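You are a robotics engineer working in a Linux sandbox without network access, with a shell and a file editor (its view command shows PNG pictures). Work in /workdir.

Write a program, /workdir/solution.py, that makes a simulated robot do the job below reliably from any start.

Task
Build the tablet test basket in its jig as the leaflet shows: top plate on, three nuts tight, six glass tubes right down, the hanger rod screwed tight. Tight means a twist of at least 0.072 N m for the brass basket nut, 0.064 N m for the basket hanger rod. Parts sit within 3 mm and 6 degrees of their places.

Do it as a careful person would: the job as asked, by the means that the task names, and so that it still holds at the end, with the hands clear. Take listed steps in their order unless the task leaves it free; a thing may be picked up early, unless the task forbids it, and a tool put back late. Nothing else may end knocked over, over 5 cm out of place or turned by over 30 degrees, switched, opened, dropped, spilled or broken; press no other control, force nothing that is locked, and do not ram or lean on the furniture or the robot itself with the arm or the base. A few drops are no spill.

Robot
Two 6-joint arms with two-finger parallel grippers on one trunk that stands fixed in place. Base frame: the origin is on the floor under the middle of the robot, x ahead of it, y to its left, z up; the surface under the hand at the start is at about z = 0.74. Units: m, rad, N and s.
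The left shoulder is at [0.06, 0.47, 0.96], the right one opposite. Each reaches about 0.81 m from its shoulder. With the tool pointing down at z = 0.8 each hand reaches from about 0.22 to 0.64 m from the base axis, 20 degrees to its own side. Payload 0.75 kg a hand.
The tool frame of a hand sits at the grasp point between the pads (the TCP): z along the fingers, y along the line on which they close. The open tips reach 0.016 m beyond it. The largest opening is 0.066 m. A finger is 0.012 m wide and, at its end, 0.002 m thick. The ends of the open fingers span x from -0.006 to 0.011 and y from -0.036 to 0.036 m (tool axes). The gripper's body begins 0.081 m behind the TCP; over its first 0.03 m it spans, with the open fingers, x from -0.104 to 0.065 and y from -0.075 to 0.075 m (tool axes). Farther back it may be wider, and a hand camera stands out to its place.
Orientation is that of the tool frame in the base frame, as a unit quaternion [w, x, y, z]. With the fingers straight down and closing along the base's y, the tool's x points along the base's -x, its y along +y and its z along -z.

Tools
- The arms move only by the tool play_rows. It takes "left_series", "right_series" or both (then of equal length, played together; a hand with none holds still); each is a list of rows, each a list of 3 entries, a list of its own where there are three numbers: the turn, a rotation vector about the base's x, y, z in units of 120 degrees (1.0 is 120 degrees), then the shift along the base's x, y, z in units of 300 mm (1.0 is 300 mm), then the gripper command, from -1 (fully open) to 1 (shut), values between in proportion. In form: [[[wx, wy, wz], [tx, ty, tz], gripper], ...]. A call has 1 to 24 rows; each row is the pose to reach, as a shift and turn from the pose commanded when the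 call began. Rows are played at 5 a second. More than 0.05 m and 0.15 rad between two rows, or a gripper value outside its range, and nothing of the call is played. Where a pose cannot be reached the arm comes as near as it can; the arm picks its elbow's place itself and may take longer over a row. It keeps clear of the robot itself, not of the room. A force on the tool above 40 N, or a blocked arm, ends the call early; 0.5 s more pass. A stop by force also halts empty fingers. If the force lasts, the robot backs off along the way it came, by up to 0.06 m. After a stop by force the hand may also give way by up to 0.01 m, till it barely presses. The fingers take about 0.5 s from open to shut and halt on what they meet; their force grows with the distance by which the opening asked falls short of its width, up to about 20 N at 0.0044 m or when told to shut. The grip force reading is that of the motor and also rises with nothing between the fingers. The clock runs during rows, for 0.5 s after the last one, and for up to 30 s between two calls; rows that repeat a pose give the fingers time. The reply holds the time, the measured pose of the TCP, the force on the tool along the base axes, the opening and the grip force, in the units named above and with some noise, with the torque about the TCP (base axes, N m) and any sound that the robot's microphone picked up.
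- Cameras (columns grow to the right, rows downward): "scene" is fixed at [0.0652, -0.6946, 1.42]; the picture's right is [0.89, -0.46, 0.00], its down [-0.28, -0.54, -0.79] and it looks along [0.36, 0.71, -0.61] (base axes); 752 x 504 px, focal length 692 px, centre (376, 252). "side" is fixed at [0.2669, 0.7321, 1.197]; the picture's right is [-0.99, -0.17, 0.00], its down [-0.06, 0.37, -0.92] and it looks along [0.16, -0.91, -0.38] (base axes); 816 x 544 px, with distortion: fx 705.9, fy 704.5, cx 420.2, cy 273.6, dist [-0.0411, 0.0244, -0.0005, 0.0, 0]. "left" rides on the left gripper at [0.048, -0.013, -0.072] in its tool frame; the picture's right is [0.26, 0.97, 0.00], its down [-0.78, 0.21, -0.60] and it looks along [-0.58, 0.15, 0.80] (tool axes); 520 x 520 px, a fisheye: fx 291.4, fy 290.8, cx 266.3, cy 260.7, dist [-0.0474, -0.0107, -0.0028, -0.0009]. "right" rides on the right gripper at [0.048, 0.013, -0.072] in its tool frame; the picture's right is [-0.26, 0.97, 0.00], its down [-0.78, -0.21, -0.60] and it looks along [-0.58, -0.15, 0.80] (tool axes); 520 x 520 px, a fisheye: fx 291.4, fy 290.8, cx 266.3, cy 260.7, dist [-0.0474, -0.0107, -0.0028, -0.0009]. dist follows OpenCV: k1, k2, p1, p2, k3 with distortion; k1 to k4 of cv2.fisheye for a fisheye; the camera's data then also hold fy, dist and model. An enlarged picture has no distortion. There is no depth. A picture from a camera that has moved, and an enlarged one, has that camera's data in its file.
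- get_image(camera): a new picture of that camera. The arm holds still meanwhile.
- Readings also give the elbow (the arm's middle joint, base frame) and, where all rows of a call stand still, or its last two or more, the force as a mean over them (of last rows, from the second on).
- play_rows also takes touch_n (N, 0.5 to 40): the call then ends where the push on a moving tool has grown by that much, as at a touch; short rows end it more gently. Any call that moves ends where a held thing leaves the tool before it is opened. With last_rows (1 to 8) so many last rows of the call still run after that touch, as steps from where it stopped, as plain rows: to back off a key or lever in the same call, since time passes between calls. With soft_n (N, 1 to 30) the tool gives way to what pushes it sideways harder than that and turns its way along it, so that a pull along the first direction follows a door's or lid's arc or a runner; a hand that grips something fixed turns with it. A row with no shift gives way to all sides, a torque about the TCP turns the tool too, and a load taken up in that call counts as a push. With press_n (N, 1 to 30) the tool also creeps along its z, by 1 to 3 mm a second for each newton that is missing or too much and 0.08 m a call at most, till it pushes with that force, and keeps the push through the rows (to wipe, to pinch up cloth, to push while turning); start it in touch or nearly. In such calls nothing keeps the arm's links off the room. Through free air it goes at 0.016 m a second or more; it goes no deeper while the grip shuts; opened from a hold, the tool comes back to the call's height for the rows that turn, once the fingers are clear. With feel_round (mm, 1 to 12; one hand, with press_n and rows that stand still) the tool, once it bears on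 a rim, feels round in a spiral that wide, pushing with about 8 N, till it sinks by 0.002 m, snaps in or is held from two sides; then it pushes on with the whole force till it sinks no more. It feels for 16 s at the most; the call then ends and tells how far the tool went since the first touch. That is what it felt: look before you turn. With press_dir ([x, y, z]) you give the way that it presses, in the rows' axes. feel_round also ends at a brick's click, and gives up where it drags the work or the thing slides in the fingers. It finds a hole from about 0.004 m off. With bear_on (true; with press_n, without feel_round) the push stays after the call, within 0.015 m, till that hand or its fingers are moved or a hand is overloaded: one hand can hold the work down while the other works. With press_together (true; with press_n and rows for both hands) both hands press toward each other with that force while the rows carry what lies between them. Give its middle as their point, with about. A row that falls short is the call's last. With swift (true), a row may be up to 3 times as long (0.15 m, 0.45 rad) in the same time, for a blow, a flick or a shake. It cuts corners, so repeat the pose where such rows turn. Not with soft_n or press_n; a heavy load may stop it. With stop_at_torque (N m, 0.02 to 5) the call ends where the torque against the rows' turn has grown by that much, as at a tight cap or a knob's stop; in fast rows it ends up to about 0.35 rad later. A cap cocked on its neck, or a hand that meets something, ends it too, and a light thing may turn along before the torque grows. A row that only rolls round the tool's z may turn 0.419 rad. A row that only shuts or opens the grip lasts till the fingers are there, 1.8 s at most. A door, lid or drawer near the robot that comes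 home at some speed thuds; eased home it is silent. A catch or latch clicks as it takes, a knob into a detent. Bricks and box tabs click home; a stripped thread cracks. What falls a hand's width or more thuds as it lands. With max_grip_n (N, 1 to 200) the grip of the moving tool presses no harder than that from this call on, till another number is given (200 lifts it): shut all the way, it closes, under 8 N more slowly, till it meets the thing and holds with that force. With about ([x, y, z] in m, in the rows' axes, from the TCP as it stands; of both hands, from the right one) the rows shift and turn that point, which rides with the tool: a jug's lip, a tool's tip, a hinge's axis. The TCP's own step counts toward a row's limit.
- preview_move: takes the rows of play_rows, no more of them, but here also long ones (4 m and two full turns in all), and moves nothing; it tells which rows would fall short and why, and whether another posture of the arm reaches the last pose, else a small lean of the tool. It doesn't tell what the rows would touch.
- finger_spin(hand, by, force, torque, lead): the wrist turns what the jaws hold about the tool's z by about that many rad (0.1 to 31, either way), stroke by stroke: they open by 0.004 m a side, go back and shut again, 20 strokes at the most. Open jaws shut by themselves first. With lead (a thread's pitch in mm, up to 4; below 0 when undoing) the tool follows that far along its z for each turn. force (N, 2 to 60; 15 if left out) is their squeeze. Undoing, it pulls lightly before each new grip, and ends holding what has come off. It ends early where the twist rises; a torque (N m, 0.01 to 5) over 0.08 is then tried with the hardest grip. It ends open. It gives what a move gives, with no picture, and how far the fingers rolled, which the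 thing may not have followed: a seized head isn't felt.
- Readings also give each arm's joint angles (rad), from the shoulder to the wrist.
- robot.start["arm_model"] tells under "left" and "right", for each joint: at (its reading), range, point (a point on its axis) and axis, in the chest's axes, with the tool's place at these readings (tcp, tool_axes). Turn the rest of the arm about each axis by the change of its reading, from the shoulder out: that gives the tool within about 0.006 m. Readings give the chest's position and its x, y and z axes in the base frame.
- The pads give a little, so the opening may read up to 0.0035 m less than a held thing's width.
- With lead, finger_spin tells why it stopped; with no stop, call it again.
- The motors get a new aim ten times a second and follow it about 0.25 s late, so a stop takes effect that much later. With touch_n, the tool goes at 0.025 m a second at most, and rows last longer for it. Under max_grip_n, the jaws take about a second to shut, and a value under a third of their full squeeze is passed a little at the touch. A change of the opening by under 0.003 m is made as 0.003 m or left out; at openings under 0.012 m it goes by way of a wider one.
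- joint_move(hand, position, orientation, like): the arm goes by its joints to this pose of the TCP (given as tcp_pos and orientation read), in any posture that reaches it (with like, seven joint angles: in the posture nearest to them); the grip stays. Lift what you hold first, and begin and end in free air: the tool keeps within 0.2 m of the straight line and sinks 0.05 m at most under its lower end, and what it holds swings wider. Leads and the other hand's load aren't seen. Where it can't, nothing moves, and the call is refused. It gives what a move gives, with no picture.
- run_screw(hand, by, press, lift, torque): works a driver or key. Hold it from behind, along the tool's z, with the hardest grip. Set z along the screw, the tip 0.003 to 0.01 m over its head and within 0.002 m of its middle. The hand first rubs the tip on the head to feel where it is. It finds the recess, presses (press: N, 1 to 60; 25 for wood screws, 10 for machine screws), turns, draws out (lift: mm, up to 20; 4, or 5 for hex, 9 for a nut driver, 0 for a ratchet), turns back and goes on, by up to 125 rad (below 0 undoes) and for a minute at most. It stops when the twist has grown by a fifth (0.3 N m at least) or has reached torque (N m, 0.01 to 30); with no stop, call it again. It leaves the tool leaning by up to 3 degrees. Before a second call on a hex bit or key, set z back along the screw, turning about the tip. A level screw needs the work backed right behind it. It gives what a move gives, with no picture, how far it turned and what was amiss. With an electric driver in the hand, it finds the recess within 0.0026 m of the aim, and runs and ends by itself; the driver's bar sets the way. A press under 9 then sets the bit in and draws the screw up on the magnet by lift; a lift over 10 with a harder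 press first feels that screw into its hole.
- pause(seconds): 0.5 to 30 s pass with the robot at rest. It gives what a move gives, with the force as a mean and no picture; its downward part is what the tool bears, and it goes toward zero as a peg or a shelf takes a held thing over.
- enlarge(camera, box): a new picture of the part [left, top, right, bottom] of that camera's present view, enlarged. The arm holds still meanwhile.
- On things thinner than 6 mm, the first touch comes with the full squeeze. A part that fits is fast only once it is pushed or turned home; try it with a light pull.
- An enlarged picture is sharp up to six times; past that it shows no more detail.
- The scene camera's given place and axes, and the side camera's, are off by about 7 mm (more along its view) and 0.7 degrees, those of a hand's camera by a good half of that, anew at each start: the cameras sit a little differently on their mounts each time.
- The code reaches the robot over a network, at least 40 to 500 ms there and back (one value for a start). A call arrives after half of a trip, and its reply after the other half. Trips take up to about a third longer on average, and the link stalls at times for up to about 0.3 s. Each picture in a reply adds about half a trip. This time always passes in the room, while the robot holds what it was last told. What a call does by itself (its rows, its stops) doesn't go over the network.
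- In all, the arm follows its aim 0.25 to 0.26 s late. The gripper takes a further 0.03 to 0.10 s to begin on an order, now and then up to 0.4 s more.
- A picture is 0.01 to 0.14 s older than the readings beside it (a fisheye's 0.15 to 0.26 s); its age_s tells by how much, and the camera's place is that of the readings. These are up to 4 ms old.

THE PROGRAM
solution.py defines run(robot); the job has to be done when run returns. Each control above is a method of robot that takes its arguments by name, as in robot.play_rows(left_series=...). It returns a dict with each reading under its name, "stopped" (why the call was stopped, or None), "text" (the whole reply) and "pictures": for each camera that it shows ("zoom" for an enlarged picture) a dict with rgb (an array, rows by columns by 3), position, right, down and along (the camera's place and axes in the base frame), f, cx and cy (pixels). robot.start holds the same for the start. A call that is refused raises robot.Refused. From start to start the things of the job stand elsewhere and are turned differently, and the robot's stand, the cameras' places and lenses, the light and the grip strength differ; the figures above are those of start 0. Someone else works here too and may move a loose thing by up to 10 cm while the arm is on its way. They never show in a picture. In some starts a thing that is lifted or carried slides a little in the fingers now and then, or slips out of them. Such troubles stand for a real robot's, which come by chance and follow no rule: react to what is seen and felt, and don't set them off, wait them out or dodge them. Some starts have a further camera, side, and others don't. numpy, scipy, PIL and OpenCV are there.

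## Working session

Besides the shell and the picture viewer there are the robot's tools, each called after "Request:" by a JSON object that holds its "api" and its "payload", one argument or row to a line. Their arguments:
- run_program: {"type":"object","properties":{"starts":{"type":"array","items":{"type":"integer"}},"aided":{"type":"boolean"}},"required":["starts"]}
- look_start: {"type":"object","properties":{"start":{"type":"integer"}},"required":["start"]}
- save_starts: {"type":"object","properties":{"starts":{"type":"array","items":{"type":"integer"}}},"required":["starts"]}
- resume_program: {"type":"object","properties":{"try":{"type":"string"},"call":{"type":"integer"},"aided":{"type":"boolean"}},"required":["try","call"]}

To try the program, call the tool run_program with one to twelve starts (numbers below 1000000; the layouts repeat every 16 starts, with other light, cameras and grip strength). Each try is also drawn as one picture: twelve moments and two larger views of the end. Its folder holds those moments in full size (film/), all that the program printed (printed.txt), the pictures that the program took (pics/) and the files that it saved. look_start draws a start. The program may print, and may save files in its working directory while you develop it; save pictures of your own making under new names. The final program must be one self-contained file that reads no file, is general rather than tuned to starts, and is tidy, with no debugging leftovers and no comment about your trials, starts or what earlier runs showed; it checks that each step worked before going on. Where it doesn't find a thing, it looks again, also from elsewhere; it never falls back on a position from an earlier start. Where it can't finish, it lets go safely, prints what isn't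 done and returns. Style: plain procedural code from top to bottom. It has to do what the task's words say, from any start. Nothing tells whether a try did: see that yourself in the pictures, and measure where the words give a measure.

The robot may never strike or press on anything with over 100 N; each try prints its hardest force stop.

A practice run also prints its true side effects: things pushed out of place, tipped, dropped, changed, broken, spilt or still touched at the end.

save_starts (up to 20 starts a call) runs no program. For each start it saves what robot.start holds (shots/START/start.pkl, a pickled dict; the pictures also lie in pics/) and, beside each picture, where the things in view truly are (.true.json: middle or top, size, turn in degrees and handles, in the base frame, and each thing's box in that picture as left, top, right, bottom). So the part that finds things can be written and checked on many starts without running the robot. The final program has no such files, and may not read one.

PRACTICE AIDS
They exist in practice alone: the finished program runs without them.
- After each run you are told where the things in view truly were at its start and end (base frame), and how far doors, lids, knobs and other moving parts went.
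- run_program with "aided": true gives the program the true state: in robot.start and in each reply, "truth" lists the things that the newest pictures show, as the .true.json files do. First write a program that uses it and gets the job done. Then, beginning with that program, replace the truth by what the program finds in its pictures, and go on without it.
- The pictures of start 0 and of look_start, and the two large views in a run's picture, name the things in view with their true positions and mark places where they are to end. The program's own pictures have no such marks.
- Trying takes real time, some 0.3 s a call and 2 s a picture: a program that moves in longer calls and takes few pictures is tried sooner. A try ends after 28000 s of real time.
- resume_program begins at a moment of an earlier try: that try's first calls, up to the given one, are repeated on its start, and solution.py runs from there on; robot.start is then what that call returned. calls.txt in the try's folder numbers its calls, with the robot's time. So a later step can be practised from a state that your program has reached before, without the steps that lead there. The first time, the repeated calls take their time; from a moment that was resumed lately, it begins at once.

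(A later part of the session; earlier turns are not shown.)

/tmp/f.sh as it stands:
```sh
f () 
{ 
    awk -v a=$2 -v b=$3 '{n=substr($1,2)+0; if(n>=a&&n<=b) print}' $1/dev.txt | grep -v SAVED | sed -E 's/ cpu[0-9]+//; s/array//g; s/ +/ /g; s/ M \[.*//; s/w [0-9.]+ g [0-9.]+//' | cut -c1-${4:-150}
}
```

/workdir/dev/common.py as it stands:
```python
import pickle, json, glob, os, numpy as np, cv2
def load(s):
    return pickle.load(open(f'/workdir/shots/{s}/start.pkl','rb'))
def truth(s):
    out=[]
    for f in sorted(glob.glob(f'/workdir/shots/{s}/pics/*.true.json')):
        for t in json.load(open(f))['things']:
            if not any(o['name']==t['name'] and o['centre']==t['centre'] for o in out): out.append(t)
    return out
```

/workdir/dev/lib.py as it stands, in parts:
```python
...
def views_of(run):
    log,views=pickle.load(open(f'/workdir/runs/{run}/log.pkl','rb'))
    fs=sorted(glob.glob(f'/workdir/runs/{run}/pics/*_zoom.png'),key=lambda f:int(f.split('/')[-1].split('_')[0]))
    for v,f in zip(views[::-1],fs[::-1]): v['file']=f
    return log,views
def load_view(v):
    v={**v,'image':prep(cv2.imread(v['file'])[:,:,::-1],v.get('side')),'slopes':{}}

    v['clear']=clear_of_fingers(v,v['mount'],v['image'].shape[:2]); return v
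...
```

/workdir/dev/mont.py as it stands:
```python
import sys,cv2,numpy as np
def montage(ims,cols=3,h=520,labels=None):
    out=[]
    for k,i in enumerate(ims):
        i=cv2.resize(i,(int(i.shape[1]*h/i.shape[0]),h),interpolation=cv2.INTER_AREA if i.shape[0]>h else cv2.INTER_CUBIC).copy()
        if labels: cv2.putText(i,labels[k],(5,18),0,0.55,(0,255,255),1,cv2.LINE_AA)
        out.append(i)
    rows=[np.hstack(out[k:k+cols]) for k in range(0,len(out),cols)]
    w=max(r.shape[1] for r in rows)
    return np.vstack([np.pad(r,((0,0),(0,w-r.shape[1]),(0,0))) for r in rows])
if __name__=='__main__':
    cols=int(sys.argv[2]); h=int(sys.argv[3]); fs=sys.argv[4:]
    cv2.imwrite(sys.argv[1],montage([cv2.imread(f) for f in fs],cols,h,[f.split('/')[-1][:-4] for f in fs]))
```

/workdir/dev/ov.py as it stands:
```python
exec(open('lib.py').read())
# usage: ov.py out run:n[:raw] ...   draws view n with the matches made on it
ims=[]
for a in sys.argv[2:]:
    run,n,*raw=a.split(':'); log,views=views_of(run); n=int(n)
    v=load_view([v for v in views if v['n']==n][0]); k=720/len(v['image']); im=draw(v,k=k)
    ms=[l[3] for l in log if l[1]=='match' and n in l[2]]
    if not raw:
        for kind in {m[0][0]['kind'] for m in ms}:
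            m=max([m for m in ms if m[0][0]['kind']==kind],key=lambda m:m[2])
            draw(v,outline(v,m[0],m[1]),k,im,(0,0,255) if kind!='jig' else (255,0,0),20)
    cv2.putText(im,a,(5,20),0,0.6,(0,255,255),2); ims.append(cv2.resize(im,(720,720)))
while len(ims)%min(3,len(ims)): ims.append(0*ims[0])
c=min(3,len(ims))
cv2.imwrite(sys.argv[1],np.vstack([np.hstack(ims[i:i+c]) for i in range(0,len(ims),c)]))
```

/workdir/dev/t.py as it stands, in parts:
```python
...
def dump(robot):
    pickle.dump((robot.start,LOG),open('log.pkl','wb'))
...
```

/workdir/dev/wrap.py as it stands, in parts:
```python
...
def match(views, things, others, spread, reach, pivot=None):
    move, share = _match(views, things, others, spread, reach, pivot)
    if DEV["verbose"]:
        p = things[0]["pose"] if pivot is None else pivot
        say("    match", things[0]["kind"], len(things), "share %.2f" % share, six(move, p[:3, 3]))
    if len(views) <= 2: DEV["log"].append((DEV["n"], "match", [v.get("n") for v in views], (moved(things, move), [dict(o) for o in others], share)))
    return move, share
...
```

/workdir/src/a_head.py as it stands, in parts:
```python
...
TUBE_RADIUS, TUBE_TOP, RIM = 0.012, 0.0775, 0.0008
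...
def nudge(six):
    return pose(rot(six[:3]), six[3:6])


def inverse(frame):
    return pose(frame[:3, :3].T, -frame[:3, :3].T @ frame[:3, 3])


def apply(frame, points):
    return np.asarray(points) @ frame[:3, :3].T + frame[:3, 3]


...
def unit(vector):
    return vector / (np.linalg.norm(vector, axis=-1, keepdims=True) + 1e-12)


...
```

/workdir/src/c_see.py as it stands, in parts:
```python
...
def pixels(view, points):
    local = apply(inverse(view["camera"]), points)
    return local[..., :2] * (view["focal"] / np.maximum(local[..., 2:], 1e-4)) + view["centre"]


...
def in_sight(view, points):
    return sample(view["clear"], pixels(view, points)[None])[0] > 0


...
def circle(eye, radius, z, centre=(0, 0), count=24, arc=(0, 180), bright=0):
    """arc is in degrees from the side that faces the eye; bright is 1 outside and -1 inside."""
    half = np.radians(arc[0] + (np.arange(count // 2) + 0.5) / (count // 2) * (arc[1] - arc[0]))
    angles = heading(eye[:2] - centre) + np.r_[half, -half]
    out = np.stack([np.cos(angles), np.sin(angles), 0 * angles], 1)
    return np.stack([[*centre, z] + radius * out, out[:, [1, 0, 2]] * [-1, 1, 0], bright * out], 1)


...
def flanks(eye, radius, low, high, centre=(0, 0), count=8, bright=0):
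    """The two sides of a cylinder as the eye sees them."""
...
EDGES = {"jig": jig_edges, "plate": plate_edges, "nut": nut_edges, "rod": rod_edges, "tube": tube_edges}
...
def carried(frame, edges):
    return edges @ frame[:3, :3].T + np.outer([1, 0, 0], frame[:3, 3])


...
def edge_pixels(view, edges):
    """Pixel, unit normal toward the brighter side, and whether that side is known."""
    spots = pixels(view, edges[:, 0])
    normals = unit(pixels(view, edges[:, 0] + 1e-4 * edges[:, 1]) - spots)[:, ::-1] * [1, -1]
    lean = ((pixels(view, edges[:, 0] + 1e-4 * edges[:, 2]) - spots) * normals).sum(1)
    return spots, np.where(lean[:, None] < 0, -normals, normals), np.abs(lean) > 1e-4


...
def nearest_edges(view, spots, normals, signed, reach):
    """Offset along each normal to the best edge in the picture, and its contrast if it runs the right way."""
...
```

View /workdir/start0/pics/000_scene.png

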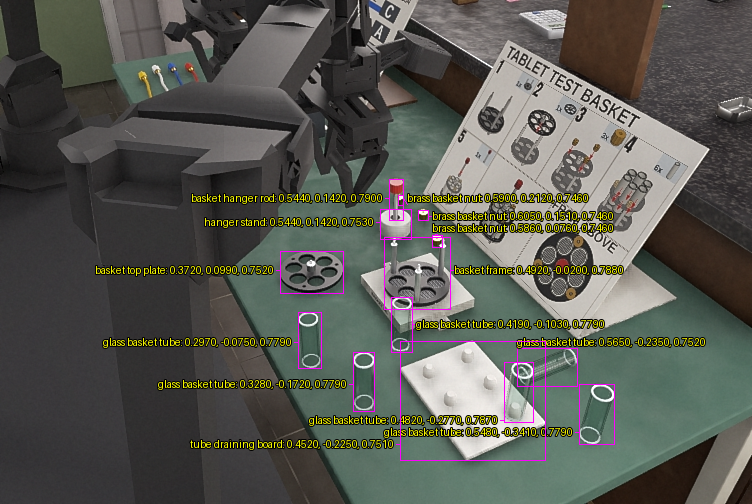

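```bash
cd /workdir/runs; source /tmp/f.sh; f 019_start5 296 340 170; f 019_start5 450 475 170
```

```text
[296 505s] inspect [-1. 0.21 0.71 -0.01 0.7 0. ] ['0.46', '0.57', '0.53'] [([0.433, 0.08, 0.831], 162.0, 0), ([0.372, 0.116, 0.831], -22.0, 0), ([0.371, 0.045, 0.831], 63
[296 505s] screw_down True [([0.433, 0.08, 0.831], 162.0, 0), ([0.372, 0.116, 0.831], -22.0, 0), ([0.371, 0.045, 0.831], 63.0, 0)]
[296 505s] PLAN tube left final tilt 10 cost 3.7 from [500. 61. 780.] to [408. 49. 759.] 0.003
[299 514s] find_again [-0.22 0.56 0.75 -0.09 -0.04 -0. ] ['0.62']
[301 516s] settle True [ 0.15 0.39 -1.39]
[304 520s] held True [ 0.04 -0.65 0.78 -0.28 -0.11 -0. ] ['0.64', '0.66']
[304 520s] fetch held 
[307 525s] held True [-0.17 0.22 0.58 -0.14 -0.36 0. ] ['0.61', '0.62']
[307 525s] seat (([ 0.3 , -1.03, -0.67, -0.48, 0.26, -0.69]), 'part', ([-2.26, -0.76, 85.57, 0.07, -0.4 , 0.72])) ['0.52']
[308 527s] lower 68.8 left [-0.66 -0.16 67.76 -0.21 0.07 0.09]  F [ 2.3 -1.2 3. ]
[308 527s] settle True [-0.16 0.65 -1.04]
[309 529s] lower 58.3 left [-1.69 0.08 57.82 -0.12 0.23 -0.16]  F [ 0.5 -1.2 1.6]
[310 531s] lower 11.0 left [-1.67 0.45 9.06 0.2 0.29 -0.06]  F [3.1 0.2 2.4]
[316 535s] settle False [ 0.89 1.26 -1.04]
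[317 537s] lower 2.0 left [-1.7 0.78 3.97 0.28 0.2 -0.19]  F [1.2 2.2 7.2]
[317 537s] enter True [([0.392, 0.052, 0.798], -127.0, 0)]
[321 540s] inspect [-1.01 0.33 3.1 0.18 -0.27 -0. ] ['0.43', '0.49', '0.51'] [([0.392, 0.052, 0.798], -127.0, 0)]
[321 540s] move_one True
[321 540s] PLAN tube left final tilt 20 cost 4.4 from [ 293. -108. 787.] to [384. 63. 759.] 0.003
[324 548s] find_again [-0.84 0.14 0.71 -0.14 0.08 0. ] ['0.47']
[326 551s] settle True [-0.22 -0.63 -0.35]
[329 554s] held True [ 0.73 -0.14 0.12 0.01 -0.46 0. ] ['0.38', '0.38']
[329 554s] fetch held 
[332 558s] held True [ 0.08 0.25 0.13 0.06 -0.31 0. ] ['0.47', '0.47']
[332 558s] seat (([ 0.27, -0.49, -0.5 , 0.24, -0.03, 0.05]), 'part', ([ 1.32, 1.28, 88.86, -0.48, -0.52, 0.11])) ['0.45']
[333 560s] lower 68.8 left [ 0.12 -0.29 69.94 -0.3 -0.05 0.14]  F [ 0.7 -1. 1.7]
[333 560s] settle True [ 0.22 -0.22 1.14]
[334 562s] lower 58.3 left [ 0.1 0.2 58.91 -0.29 0.05 -0.01]  F [ 0.2 -1.7 1.5]
[335 564s] lower 11.0 left [-0.56 0.24 11.76 -0.12 0.06 0.22]  F [0.7 0.3 2.5]
[335 564s] settle True [-0.61 0.04 0.76]
[336 565s] lower 2.0 left [-0.38 0.21 2.77 -0.18 -0.08 -0. ]  F [ 0.5 -0.7 1.6]
[336 565s] enter True [([0.367, 0.065, 0.8], -64.0, 1), ([0.392, 0.052, 0.798], -127.0, 0)]
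[340 568s] inspect [-0.52 0.42 0.83 -0.2 -0.34 0. ] ['0.50', '0.44', '0.19'] [([0.367, 0.065, 0.798], -64.0, 0), ([0.392, 0.052, 0.798], -127.0, 0)]
[340 568s] move_one True
[340 568s] PLAN tube left final tilt 28 cost 5.3 from [ 300. -159. 787.] to [433. 63. 759.] 0.003
[450 725s] move_one True
[450 725s] PLAN tube left final tilt 0 cost 5.1 from [249. -1. 779.] to [408. 106. 759.] 0.003
[453 734s] find_again [-0.87 0.05 0.48 -0.1 0.07 0. ] ['0.40']
[455 737s] settle True [-0.58 0.82 -0.3 ]
[458 740s] held True [ 0.74 -0.07 0.06 -0.19 -0.59 0. ] ['0.48', '0.48']
[458 740s] fetch held 
[461 746s] held True [ 0.01 -0.13 -0.21 -0.01 -0.07 -0. ] ['0.45', '0.45']
[461 746s] seat (([-0.19, -0.08, 0.46, 0.2 , -0.53, -0.17]), 'part', ([ 1.02, -0.5 , 86.09, -0.19, 0.29, 0.35])) ['0.37']
[462 748s] lower 68.8 left [-0.57 1.25 69.48 -0. 0.03 0.03]  F [ 0.8 -1.1 2.2]
[464 750s] settle True [-0.73 -0.48 -1.58]
[465 751s] lower 58.3 left [-0.17 -0.1 59.08 0.11 0.11 0.17]  F [ 1.2 -2.3 2.3]
[466 753s] lower 11.0 left [-0.35 0.2 11.17 0.17 -0.05 -0.09]  F [ 0.8 -0.8 1.3]
[466 753s] settle True [-0.14 -0.38 0.17]
[467 755s] lower 2.0 left [-0.01 0.08 2.62 -0.04 0.11 -0.08]  F [ 1.3 -2.9 2.1]
[467 755s] enter True [([0.367, 0.066, 0.798], -64.0, 0), ([0.417, 0.065, 0.798], -150.0, 0), ([0.417, 0.094, 0.798], -103.0, 0), ([0.392, 0.052, 0.798], -127.0, 0), ([0.
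[471 757s] inspect [-0.5 0.87 3.35 -0.5 0.13 -0. ] ['0.35', '0.39', '0.44'] [([0.367, 0.066, 0.798], -63.0, 0), ([0.417, 0.065, 0.798], -150.0, 0), ([0.417, 0.094, 0.798]
[473 761s] move_one False
```

```bash
cd /workdir/dev; python3 ov.py a.png 019_start5:298 019_start5:304 019_start5:307 019_start5:321 019_start5:471 019_start5:471:r
```

```text
Traceback (most recent call last):
  File "/workdir/dev/ov.py", line 6, in <module>
    v=load_view([v for v in views if v['n']==n][0]); k=720/len(v['image']); im=draw(v,k=k)
                ~~~~~~~~~~~~~~~~~~~~~~~~~~~~~~~^^^
IndexError: list index out of range
```

View /workdir/dev/a.png

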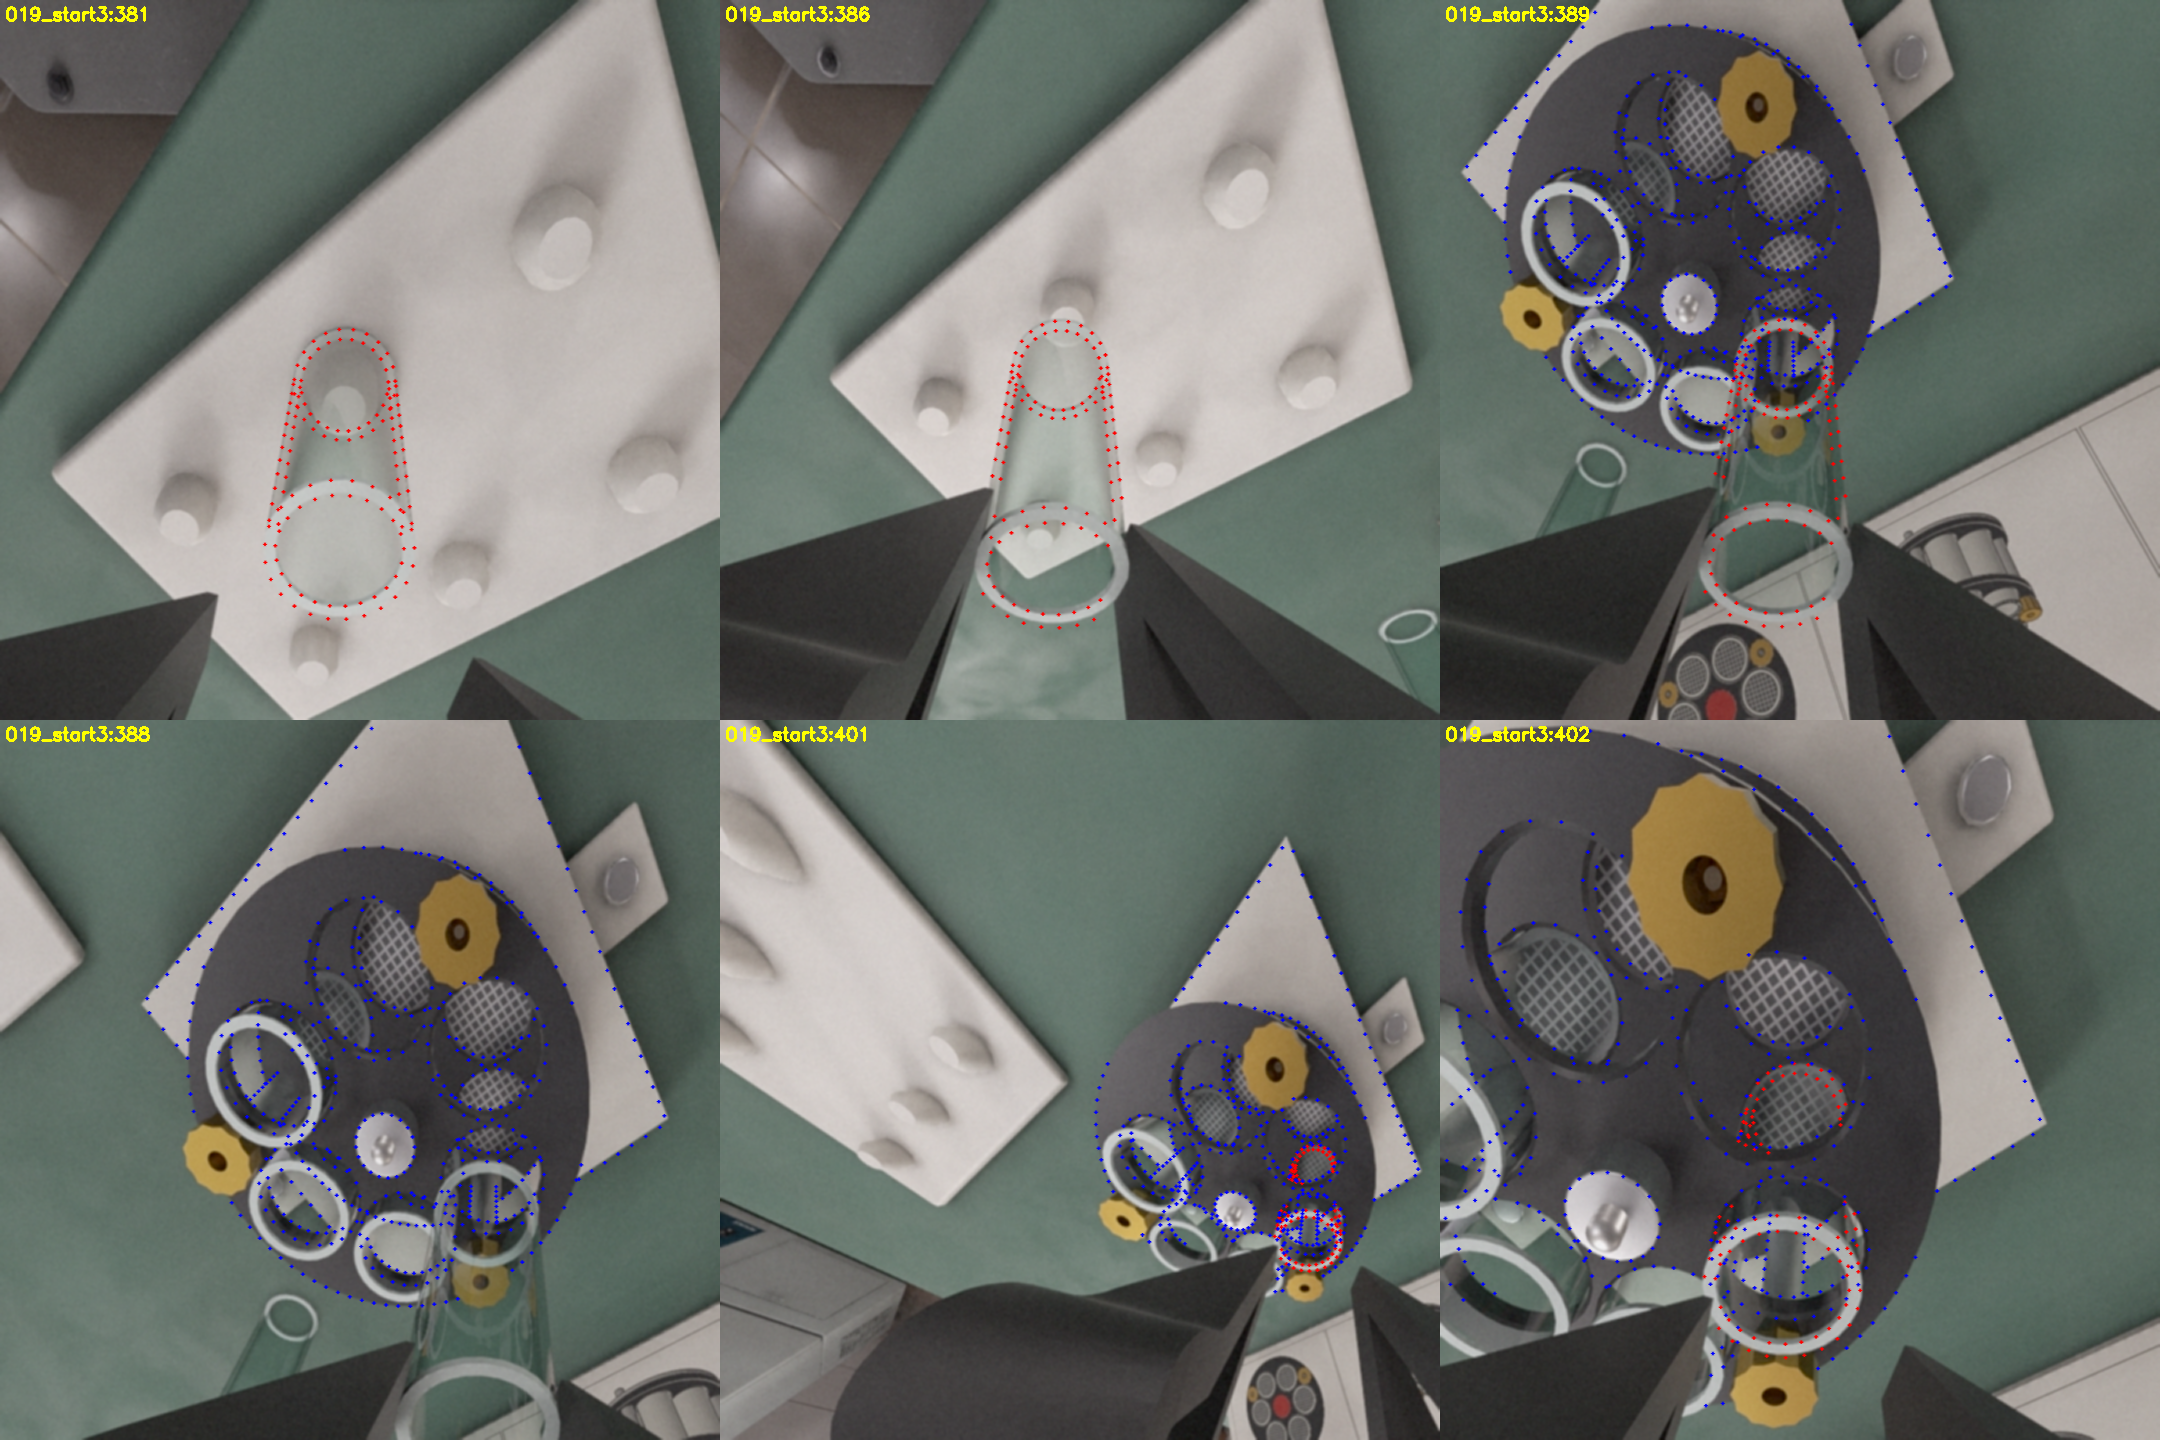

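```bash
cd /workdir/dev; cat > r1.py <<'EOF'
exec(open('lib.py').read())
# refine tube rim dims: for each close view with a tube match, refit under different dims
P={}
def tube_edges(eye):
    lines = [flanks(eye, radius, 0.004, TUBE_TOP - 0.004, count=12) for radius in P['walls']]
    for z in (P['z'], TUBE_TOP - P['z']):
        places, tangents, out = np.moveaxis(circle(eye, P['R'], z, bright=1), 1, 0)
        across = unit(np.cross(tangents, eye - places))
        half = P['w']*(abs((across * out).sum(1)) + abs(across[:, 2]))[:, None] if P['box'] else P['w']
        lines += [np.stack([places + side * half * across, tangents, -side * across], 1) for side in (1, -1)]
    return np.vstack(lines)
EDGES['tube']=tube_edges
C=[]
for s in (5,7,12,3):
    log,views=views_of(f'019_start{s}'); V={v['n']:v for v in views}
    seen=set()
    for l in log:
        if l[1]=='match' and len(l[2])==1 and l[3][0][0]['kind']=='tube' and l[3][2]>0.42 and l[2][0] not in seen:
            v=V[l[2][0]]
            if v['held'] is None and abs(l[3][0][0]['pose'][2,3]-0.74)>0.003: continue
            seen.add(l[2][0]); C.append((s,l[2][0],v['held'] is not None,v,l[3][0],l[3][1]))
C=[c for c in C if not c[2]]+[c for c in C if c[2]][::5]
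C=[(s,n,h,load_view(v),t,o) for s,n,h,v,t,o in C]
print(len(C),sum(not c[2] for c in C))
pickle.dump(C,open('/tmp/C.pkl','wb'))
for box,R,w,z in [(1,.0112,.0008,.0008),(0,.0112,.0008,.0008),(0,.0114,.0008,.0008),(0,.0114,.0009,.0008),(0,.0114,.001,.0008),(0,.0116,.0009,.0008),(1,.0114,.0007,.0008),(1,.0116,.0007,.0008)]:
    P.update(box=box,R=R,w=w,z=z,walls=(.012,.0104)); sh=[];dz=[]
    for s,n,h,v,t,o in C:
        mv,share=match([v],t,o,[0.02,0.02,0,0.002,0.002,0.004],0.001)
        sh.append(share)
        if not h: dz.append((mv@t[0]['pose'])[2,3]-0.74)
    print(box,R,w,z,'share %.3f'%np.mean(sh),'dz %.2f sd %.2f'%(np.median(dz)*1e3,np.std(dz)*1e3),flush=True)
EOF
python3 r1.py
```

```text
32 14
1 0.0112 0.0008 0.0008 share 0.604 dz 3.63 sd 0.94
0 0.0112 0.0008 0.0008 share 0.551 dz 2.96 sd 0.95
0 0.0114 0.0008 0.0008 share 0.552 dz 2.79 sd 0.97
0 0.0114 0.0009 0.0008 share 0.597 dz 2.72 sd 0.60
0 0.0114 0.001 0.0008 share 0.630 dz 2.62 sd 0.62
0 0.0116 0.0009 0.0008 share 0.560 dz 1.93 sd 0.87
1 0.0114 0.0007 0.0008 share 0.556 dz 2.98 sd 0.65
1 0.0116 0.0007 0.0008 share 0.538 dz 2.08 sd 0.77
```

```bash
cd /workdir/dev; cat > r2.py <<'EOF'
exec(open('lib.py').read())
C=pickle.load(open('/tmp/C.pkl','rb'))
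def rims(eye,R,w,z,count=48):
    places, tangents, out = np.moveaxis(circle(eye, R, z, bright=1,count=count), 1, 0)
    across = unit(np.cross(tangents, eye - places))
    return [np.stack([places + side * w * across, tangents, -side * across], 1) for side in (1, -1)]
def model(eye,p):
    R,w,zt,zb,ro,ri=p
    return np.vstack(rims(eye,R,w,TUBE_TOP-zt)+rims(eye,R,w,zb)+[flanks(eye, r, 0.004, TUBE_TOP - 0.004, count=12) for r in (ro,ri)])
p0=np.array([.0114,.001,.0008,.0008,.012,.0104])
poses=[c[4][0]['pose'].copy() for c in C]
for it in range(4):
    obs=[]
    for c,T in zip(C,poses):
        v=c[3]; eye=apply(inverse(T),v['camera'][:3,3]); E=carried(T,model(eye,p0))
        sp,nm,sg=edge_pixels(v,E); gap,con=nearest_edges(v,sp,nm,sg,3.0)
        obs.append((sp+gap[:,None]*nm,nm,(con>0.025)&in_sight(v,E[:,0]),eye))
    def res(x):
        p=x[:6]/1e3; out=[]
        for i,(c,T,(q,nm,ok,eye)) in enumerate(zip(C,poses,obs)):
            d=x[6+5*i:11+5*i]; T2=T@nudge(np.r_[d[:2]/100,0,d[2:]/1e3])
            r=((pixels(c[3],carried(T2,model(eye,p))[:,0])-q)*nm).sum(1)*ok
            out+=[r,[(T2[2,3]-0.74)*1e3*2*(not c[2])]]
        return np.concatenate(out+[[(x[2]-x[3])*20]])
    s=least_squares(res,np.r_[p0*1e3,np.zeros(5*len(C))],loss='cauchy',f_scale=0.5,max_nfev=8)
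    p0=s.x[:6]/1e3
    poses=[T@nudge(np.r_[s.x[6+5*i:8+5*i]/100,0,s.x[8+5*i:11+5*i]/1e3]) for i,T in enumerate(poses)]
    print(p0*1e3,s.cost,np.array([(T[2,3]-0.74)*1e3 for c,T in zip(C,poses) if not c[2]]),flush=True)
r=res(np.r_[p0*1e3,np.zeros(5*len(C))])[:-1].reshape(len(C),-1)[:,:-1]
r[r==0]=np.nan
m=np.nanmedian(r,0)
for k,nm in enumerate(['top a','top b','bot a','bot b']): print(nm,m[48*k:48*k+24:2],np.isfinite(r[:,48*k:48*k+48]).mean())
print(m[192:216:3],np.isfinite(r[:,192:216]).mean(),m[216::3],np.isfinite(r[:,216:]).mean())
EOF
time python3 r2.py
```

```text
[11.42  1.15  0.98  0.88 12.3  10.48] 661.4718950887259 [1.57 1.51 1.39 3.09 1.65 1.89 2.45 1.9  1.81 1.89 0.7  1.06 0.85 0.67]
[11.4   1.16  0.42  2.06 12.28 10.46] 572.9918657332047 [0.35 1.42 0.69 2.63 1.46 1.63 1.98 1.3  1.43 1.49 0.23 0.71 0.26 0.26]
[11.64  1.22  1.   -0.09 12.55 10.68] 530.016046738716 [-1.37 -0.35 -1.1   0.84  0.17  0.39  0.48 -0.3  -0.13 -0.04 -0.84 -0.56 -1.05 -1.09]
[11.59  1.24  0.82  0.4  12.49 10.64] 482.99091234860265 [-1.11 -0.1  -0.86  1.06  0.3   0.53  0.68 -0.1   0.08  0.14 -0.69 -0.4  -0.89 -0.94]
top a [ 0.35  0.34  0.45  0.27 -0.52 -0.63 -0.19  0.1   0.18  0.21  0.15  0.11] 0.677734375
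top b [ 0.21  0.28  0.31  0.29  0.05 -0.29 -0.23  0.14  0.38  0.43  0.41  0.36] 0.765625
bot a [-0.82 -0.43 -0.39 -0.24 -0.01 -0.03 -0.59 -0.03 -0.36 -0.06 -0.07 -0.08] 0.8802083333333334
bot b [-0.12 -0.12 -0.19 -0.25 -0.41 -0.49 -1.01 -0.16 -0.3  -0.49 -0.75 -0.96] 0.9290364583333334
[-0.62 -0.05 -0.01  0.09  0.62 -0.02 -0.08 -0.09] 0.8072916666666666 [-0.23  0.02  0.09  0.11  0.1   0.    0.03 -0.04] 0.7200520833333334
real	0m45.579s
user	0m50.524s
sys	0m0.196s
```

```bash
cd /workdir/runs; source /tmp/f.sh; f 019_start7 458 557 135 | grep -v held; echo; f 019_start13 451 500 135 | grep -v held
```

```text
[458 991s] inspect [-1.1 -0.2 2.46 0.65 -0.34 -0. ] ['0.38', '0.39', '0.44'] [([0.467, -0.084, 0.798], -43.0, 0), ([0.466, -0.056, 0.79
[458 991s] move_one True
[458 991s] PLAN tube right final tilt 28 cost 4.5 from [ 530. -155. 779.] to [411. -53. 759.] 0.003
[461 999s] find_again [-0.38 -1.11 0.92 0.07 -0. 0. ] ['0.46']
[463 1004s] settle True [ 0.67 -0.06 -0.39]
[469 1012s] seat (([ 0.39, -0.42, 0.31, 0.25, 0.03, 0.03]), 'part', ([ 0.34, 1.51, 85.79, 0.11, -0.56, -0.16])) ['0.43']
[470 1016s] lower 68.8 right [ 1.59 0.59 69.09 0.26 -0.09 -0.02]  F [1.1 1.4 2.3]
[472 1019s] settle True [-0.42 -0.38 -1.49]
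[473 1020s] lower 58.3 right [ 0.61 -0.2 57. 0.17 0.07 -0.45]  F [-1.1 -0.4 1.4]
[474 1023s] lower 11.0 right [-0.2 -0.59 11.16 0.1 0.07 0.02]  F [-0.5 0.9 2. ]
[474 1023s] settle True [-0.2 -0.59 0.16]
[475 1025s] lower 2.0 right [ 0.32 0.51 6.96 0.17 -0.16 0.03]  F [-5.8 -6.4 10.9]
[476 1026s] lower 11.0 right [-0.36 -0.1 8.28 -0.36 0.15 0.28]  F [-1.7 -2.7 -3.4]
[478 1029s] settle True [-0.32 0.35 -1.83]
[479 1031s] lower 2.0 right [ 0.47 -0.15 6.46 0.2 -0.27 0.01]  F [-2.9 -5. 11.1]
[480 1032s] lower 11.0 right [-0.28 0.05 9.42 -0.18 -0.05 0.32]  F [-0.1 -1.2 -4. ]
[481 1033s] settle True [-0.03 0.23 -0.77]
[482 1035s] lower 2.0 right [ 0.92 0.07 6.35 0.22 -0.23 -0.13]  F [-6. -5.1 10.1]
[482 1035s] enter False [([0.467, -0.084, 0.798], -43.0, 0), ([0.467, -0.056, 0.798], 38.0, 0), ([0.417, -0.057, 0.804], 19.0, 4), ([0.
[483 1038s] lower 86.3 right [ 1.25 2.26 84.92 0.23 -0.31 0. ]  F [-0.8 -0.8 -3.6]
[485 1038s] seat (([ 0.05, -0.65, -0.55, 0.51, 0.22, 0.19]), 'part', ([-2.14, -0.57, 86.41, -2.01, 1.25, -0.15])) ['0.41']
[486 1042s] lower 68.8 right [ 1.56 0.35 71.9 0.13 -0.35 -0.02]  F [ 3.5 4.2 -1.1]
[489 1046s] settle True [ 0.52 -0.46 -1.37]
[490 1048s] lower 58.3 right [-0.24 0.17 59.02 0.54 0.16 -0.39]  F [0.6 0.7 2.5]
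[491 1051s] lower 11.0 right [-1.13 -0.71 9.27 0.11 0.08 0.08]  F [ 0.1 -0.3 2.5]
[493 1053s] settle True [-0.55 -0.49 -1.77]
[494 1055s] lower 2.0 right [ 1.35 2.08 8.52 0.42 -0.71 0.35]  F [-5.1 -4.8 13.4]
[495 1056s] lower 11.0 right [ 0.02 0.23 9.09 -0.16 0.06 -0.22]  F [-2.6 -2. -3.4]
[497 1059s] settle True [ 0.31 0.18 -1.18]
[498 1060s] lower 2.0 right [ 1.23 1.93 7.93 0.54 -0.53 0.14]  F [-6.8 -7.5 15.3]
[499 1062s] lower 11.0 right [ 0.28 0.33 8.82 -0.07 0.04 -0.06]  F [-3.5 -3.7 -2.8]
[501 1064s] settle True [-0.23 -0.04 -1.76]
[502 1066s] lower 2.0 right [ 1.37 1.37 7.12 0.42 -0.72 0.34]  F [-4.5 -6. 14.4]
[502 1066s] enter False [([0.467, -0.084, 0.798], -43.0, 0), ([0.467, -0.055, 0.798], 38.0, 0), ([0.416, -0.057, 0.805], 18.0, 8), ([0.
[503 1070s] lower 86.3 right [ 1.88 1.58 86.98 0.65 -0.24 0.28]  F [ 1.1 0.8 -3.7]
[505 1070s] seat (([-0.27, -0.49, -0.86, 0.78, 0.17, 0.14]), 'part', ([-0.21, -1.52, 87.69, -1.62, 2.22, 0.33])) ['0.48']
[506 1073s] lower 68.8 right [ 0.04 1.32 69.58 0.33 -0.19 0. ]  F [0.6 1.1 2.2]
[510 1078s] settle True [-0.63 -0.29 -2.17]
[511 1080s] lower 58.3 right [ 1.28 0.65 58.92 0.2 -0.63 0.06]  F [1.8 0. 1.7]
[512 1083s] lower 11.0 right [ 0.91 -1.18 9.76 0.03 -0.3 0.04]  F [-1. -0.4 2.4]
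[514 1085s] settle True [-0.02 -0.94 -1.74]
[515 1087s] lower 2.0 right [ 1.7 -0.12 7.73 0.4 -0.61 0.36]  F [-5.1 -6.9 11.5]
[516 1088s] lower 11.0 right [ 0.41 -0.69 8.84 -0.04 -0.07 0.03]  F [-1.1 -2.9 -4.7]
[517 1090s] settle True [ 0.5 -0.17 -1.66]
[518 1092s] lower 2.0 right [ 1.79 1.31 8.27 0.34 -0.42 -0.03]  F [-3.6 -6.4 11.4]
[519 1093s] lower 11.0 right [ 0.59 0.23 8.61 -0.18 0.01 0.01]  F [-1.4 -2.7 -4.2]
[522 1097s] settle True [ 0.37 -0.61 -1.99]
[523 1099s] lower 2.0 right [ 1.87 -0.22 7.83 -0.05 -0.58 0.23]  F [-5.3 -5.6 11.5]
[523 1099s] enter False [([0.467, -0.084, 0.798], -43.0, 0), ([0.467, -0.055, 0.798], 38.0, 0), ([0.416, -0.056, 0.805], 15.0, 6), ([0.
[524 1102s] lower 86.3 right [ 2.39 0.69 85.43 0.16 -0.25 -0.1 ]  F [ 0.2 -0.1 -3.7]
[526 1102s] seat (([-0.31, -0.67, -1.11, 0.28, 0.1 , 0.01]), 'part', ([-0.94, -2.06, 86.03, -1.46, 1.72, 0.05])) ['0.40']
[527 1106s] lower 68.8 right [ 0.14 0.45 68.3 -0. -0.08 0.29]  F [0.3 0.8 2.4]
[527 1106s] settle True [ 0.14 0.45 -0.5 ]
[528 1108s] lower 58.3 right [ 3.2 2.91 66.28 0.45 -0.99 0.59]  F [-0.7 -2.9 7.4]
[528 1108s] enter False [([0.467, -0.084, 0.798], -43.0, 0), ([0.466, -0.056, 0.798], 38.0, 0), ([0.419, -0.053, 0.862], 14.0, 4), ([0.
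[529 1110s] lower 86.3 right [ 0.63 3.04 86.55 0.53 -0.28 0.13]  F [-0.3 1.3 -3.8]
[531 1110s] seat (([ 0.18, -0.4 , -1.14, 0.43, 0.02, 0.12]), 'part', ([-2.63, 0.95, 86.72, -1.27, 1.89, 0.02])) ['0.42']
[532 1114s] lower 68.8 right [ 0.32 1.37 68.59 0.15 -0.24 0.01]  F [-0.2 0.3 2.8]
[537 1120s] settle True [0.75 0.58 0.74]
[538 1122s] lower 58.3 right [ 0.93 0.31 58. 0.04 -0.26 -0.04]  F [ 0. -0.6 1.9]
[539 1124s] lower 11.0 right [ 0.43 0.13 9.5 -0.09 -0.05 0.15]  F [-1.7 -0.3 2.8]
[541 1127s] settle True [ 0.6 0.4 -1.41]
[542 1129s] lower 2.0 right [ 2.31 1.27 8.81 0.46 -0.65 -0.08]  F [-3.9 -3.5 10.7]
[543 1130s] lower 11.0 right [ 0.19 -0.63 8.18 -0.07 0.12 -0.07]  F [-0.9 -0.8 -4.6]
[547 1135s] settle True [-0.32 -0.27 -1.43]
[548 1137s] lower 2.0 right [ 0.22 0.38 7.53 0.3 -0.4 0.15]  F [-3.9 -7.1 9.5]
[549 1138s] lower 11.0 right [-0.19 -0.36 7.84 -0.03 -0.11 0.05]  F [-1.1 -2.2 -3.9]
[552 1142s] settle True [ 0.12 0.61 -1.67]
[553 1144s] lower 2.0 right [ 0.54 0.41 4.94 0.18 -0.3 0.33]  F [-1.6 -2.4 7.9]
[553 1144s] enter True [([0.468, -0.083, 0.799], -43.0, 2), ([0.468, -0.055, 0.798], 38.0, 2), ([0.419, -0.054, 0.801], 13.0, 2), ([0.4
[557 1149s] inspect [-0. -0.32 0.56 0.41 -0.82 0. ] ['0.38', '0.39', '0.20'] [([0.466, -0.085, 0.798], -43.0, 0), ([0.467, -0.056, 0.79
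[557 1149s] move_one True
[557 1149s] PLAN tube right final tilt 10 cost 3.3 from [ 379. -277. 788.] to [411. -81. 759.] 0.003

[451 1020s] inspect [ 0.23 0.54 0.65 -0.14 -0.76 -0. ] ['0.53', '0.32', '0.13'] [([0.517, -0.006, 0.798], -171.0, 0)]
[451 1020s] move_one True
[451 1020s] PLAN tube right final tilt 28 cost 4.7 from [292. -33. 779.] to [502. -40. 759.] 0.003
[455 1034s] find_again [-0.9 -0.27 0.2 0.17 -0.07 0. ] ['0.51']
[457 1038s] settle True [ 0.56 0.87 -1.28]
[463 1048s] seat (([-0.2 , -0.35, -0.4 , 0.29, -0.28, -0.2 ]), 'part', ([ 0.72, 0.33, 82.29, -0.99, 0.58, 0.2 ])) ['0.56']
[464 1051s] lower 68.8 right [ 4.09 1.35 79.28 -0.1 -0.93 -0.05]  F [6.6 4.4 4.3]
[470 1060s] settle False [4.97 3.03 9.43]
[471 1062s] lower 58.3 right [10.92 3.14 78.05 0.78 -2.28 -0.64]  F [-0.7 -1.6 13.9]
[471 1062s] enter False [([0.525, -0.027, 0.876], 47.0, 1), ([0.517, -0.006, 0.798], -171.0, 0)]
[472 1064s] lower 86.3 right [ 3.29 -1.71 87.85 -0.26 -0.59 -0.03]  F [-1.9 -0.9 -2.4]
[474 1064s] seat (([ 0.25, -0.28, -0.6 , 0.43, -0.42, -0.08]), 'part', ([ 3.56, -0.73, 88.32, 0.27, -0.84, -0.15])) ['0.40']
[475 1067s] lower 68.8 right [ 7.28 2.22 79.26 0.45 -1.31 -0.04]  F [ 4. 0.5 16.2]
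[481 1075s] settle False [ 5.99 5.34 10.01]
[482 1078s] lower 58.3 right [10.83 4.24 78.61 0.97 -2.34 -0.17]  F [-0.3 -0.4 16. ]
[482 1078s] enter False [([0.525, -0.027, 0.876], 48.0, 1), ([0.517, -0.006, 0.798], -171.0, 0)]
[483 1079s] lower 86.3 right [ 5.62 -1.96 94.64 -0.44 -1.12 0.01]  F [-2.3 -2.4 -2.6]
[485 1079s] seat (([-0.14, -0.34, -0.72, 0.36, -0.29, -0.14]), 'part', ([ 6.15, -1.97, 94.92, -0.25, -1.52, 0.07])) ['0.57']
[486 1084s] lower 68.8 right [ 7.74 1.01 79.15 0.4 -1.79 0.07]  F [ 5.6 2.5 15.2]
[492 1092s] settle False [4.13 2.87 9.98]
[493 1094s] lower 58.3 right [ 9.58 3.27 78.68 1.05 -2.42 -0.06]  F [ 4.4 1.7 18.5]
[493 1094s] enter False [([0.524, -0.028, 0.876], 48.0, 1), ([0.517, -0.006, 0.798], -170.0, 0)]
[494 1096s] lower 86.3 right [ 2.38 0.44 80.74 -0.69 -0.15 -0.18]  F [-7.1 -4.5 -2. ]
[496 1096s] seat (([-0.17, 0.03, -0.92, 0.48, -0.38, -0.08]), 'part', ([ 2.35, 0.4 , 81.13, -0.61, -0.02, -0.23])) ['0.59']
[497 1099s] lower 68.8 right [ 5.22 0.97 79.83 -0.11 -1.35 -0.16]  F [7.6 6.1 4. ]
```

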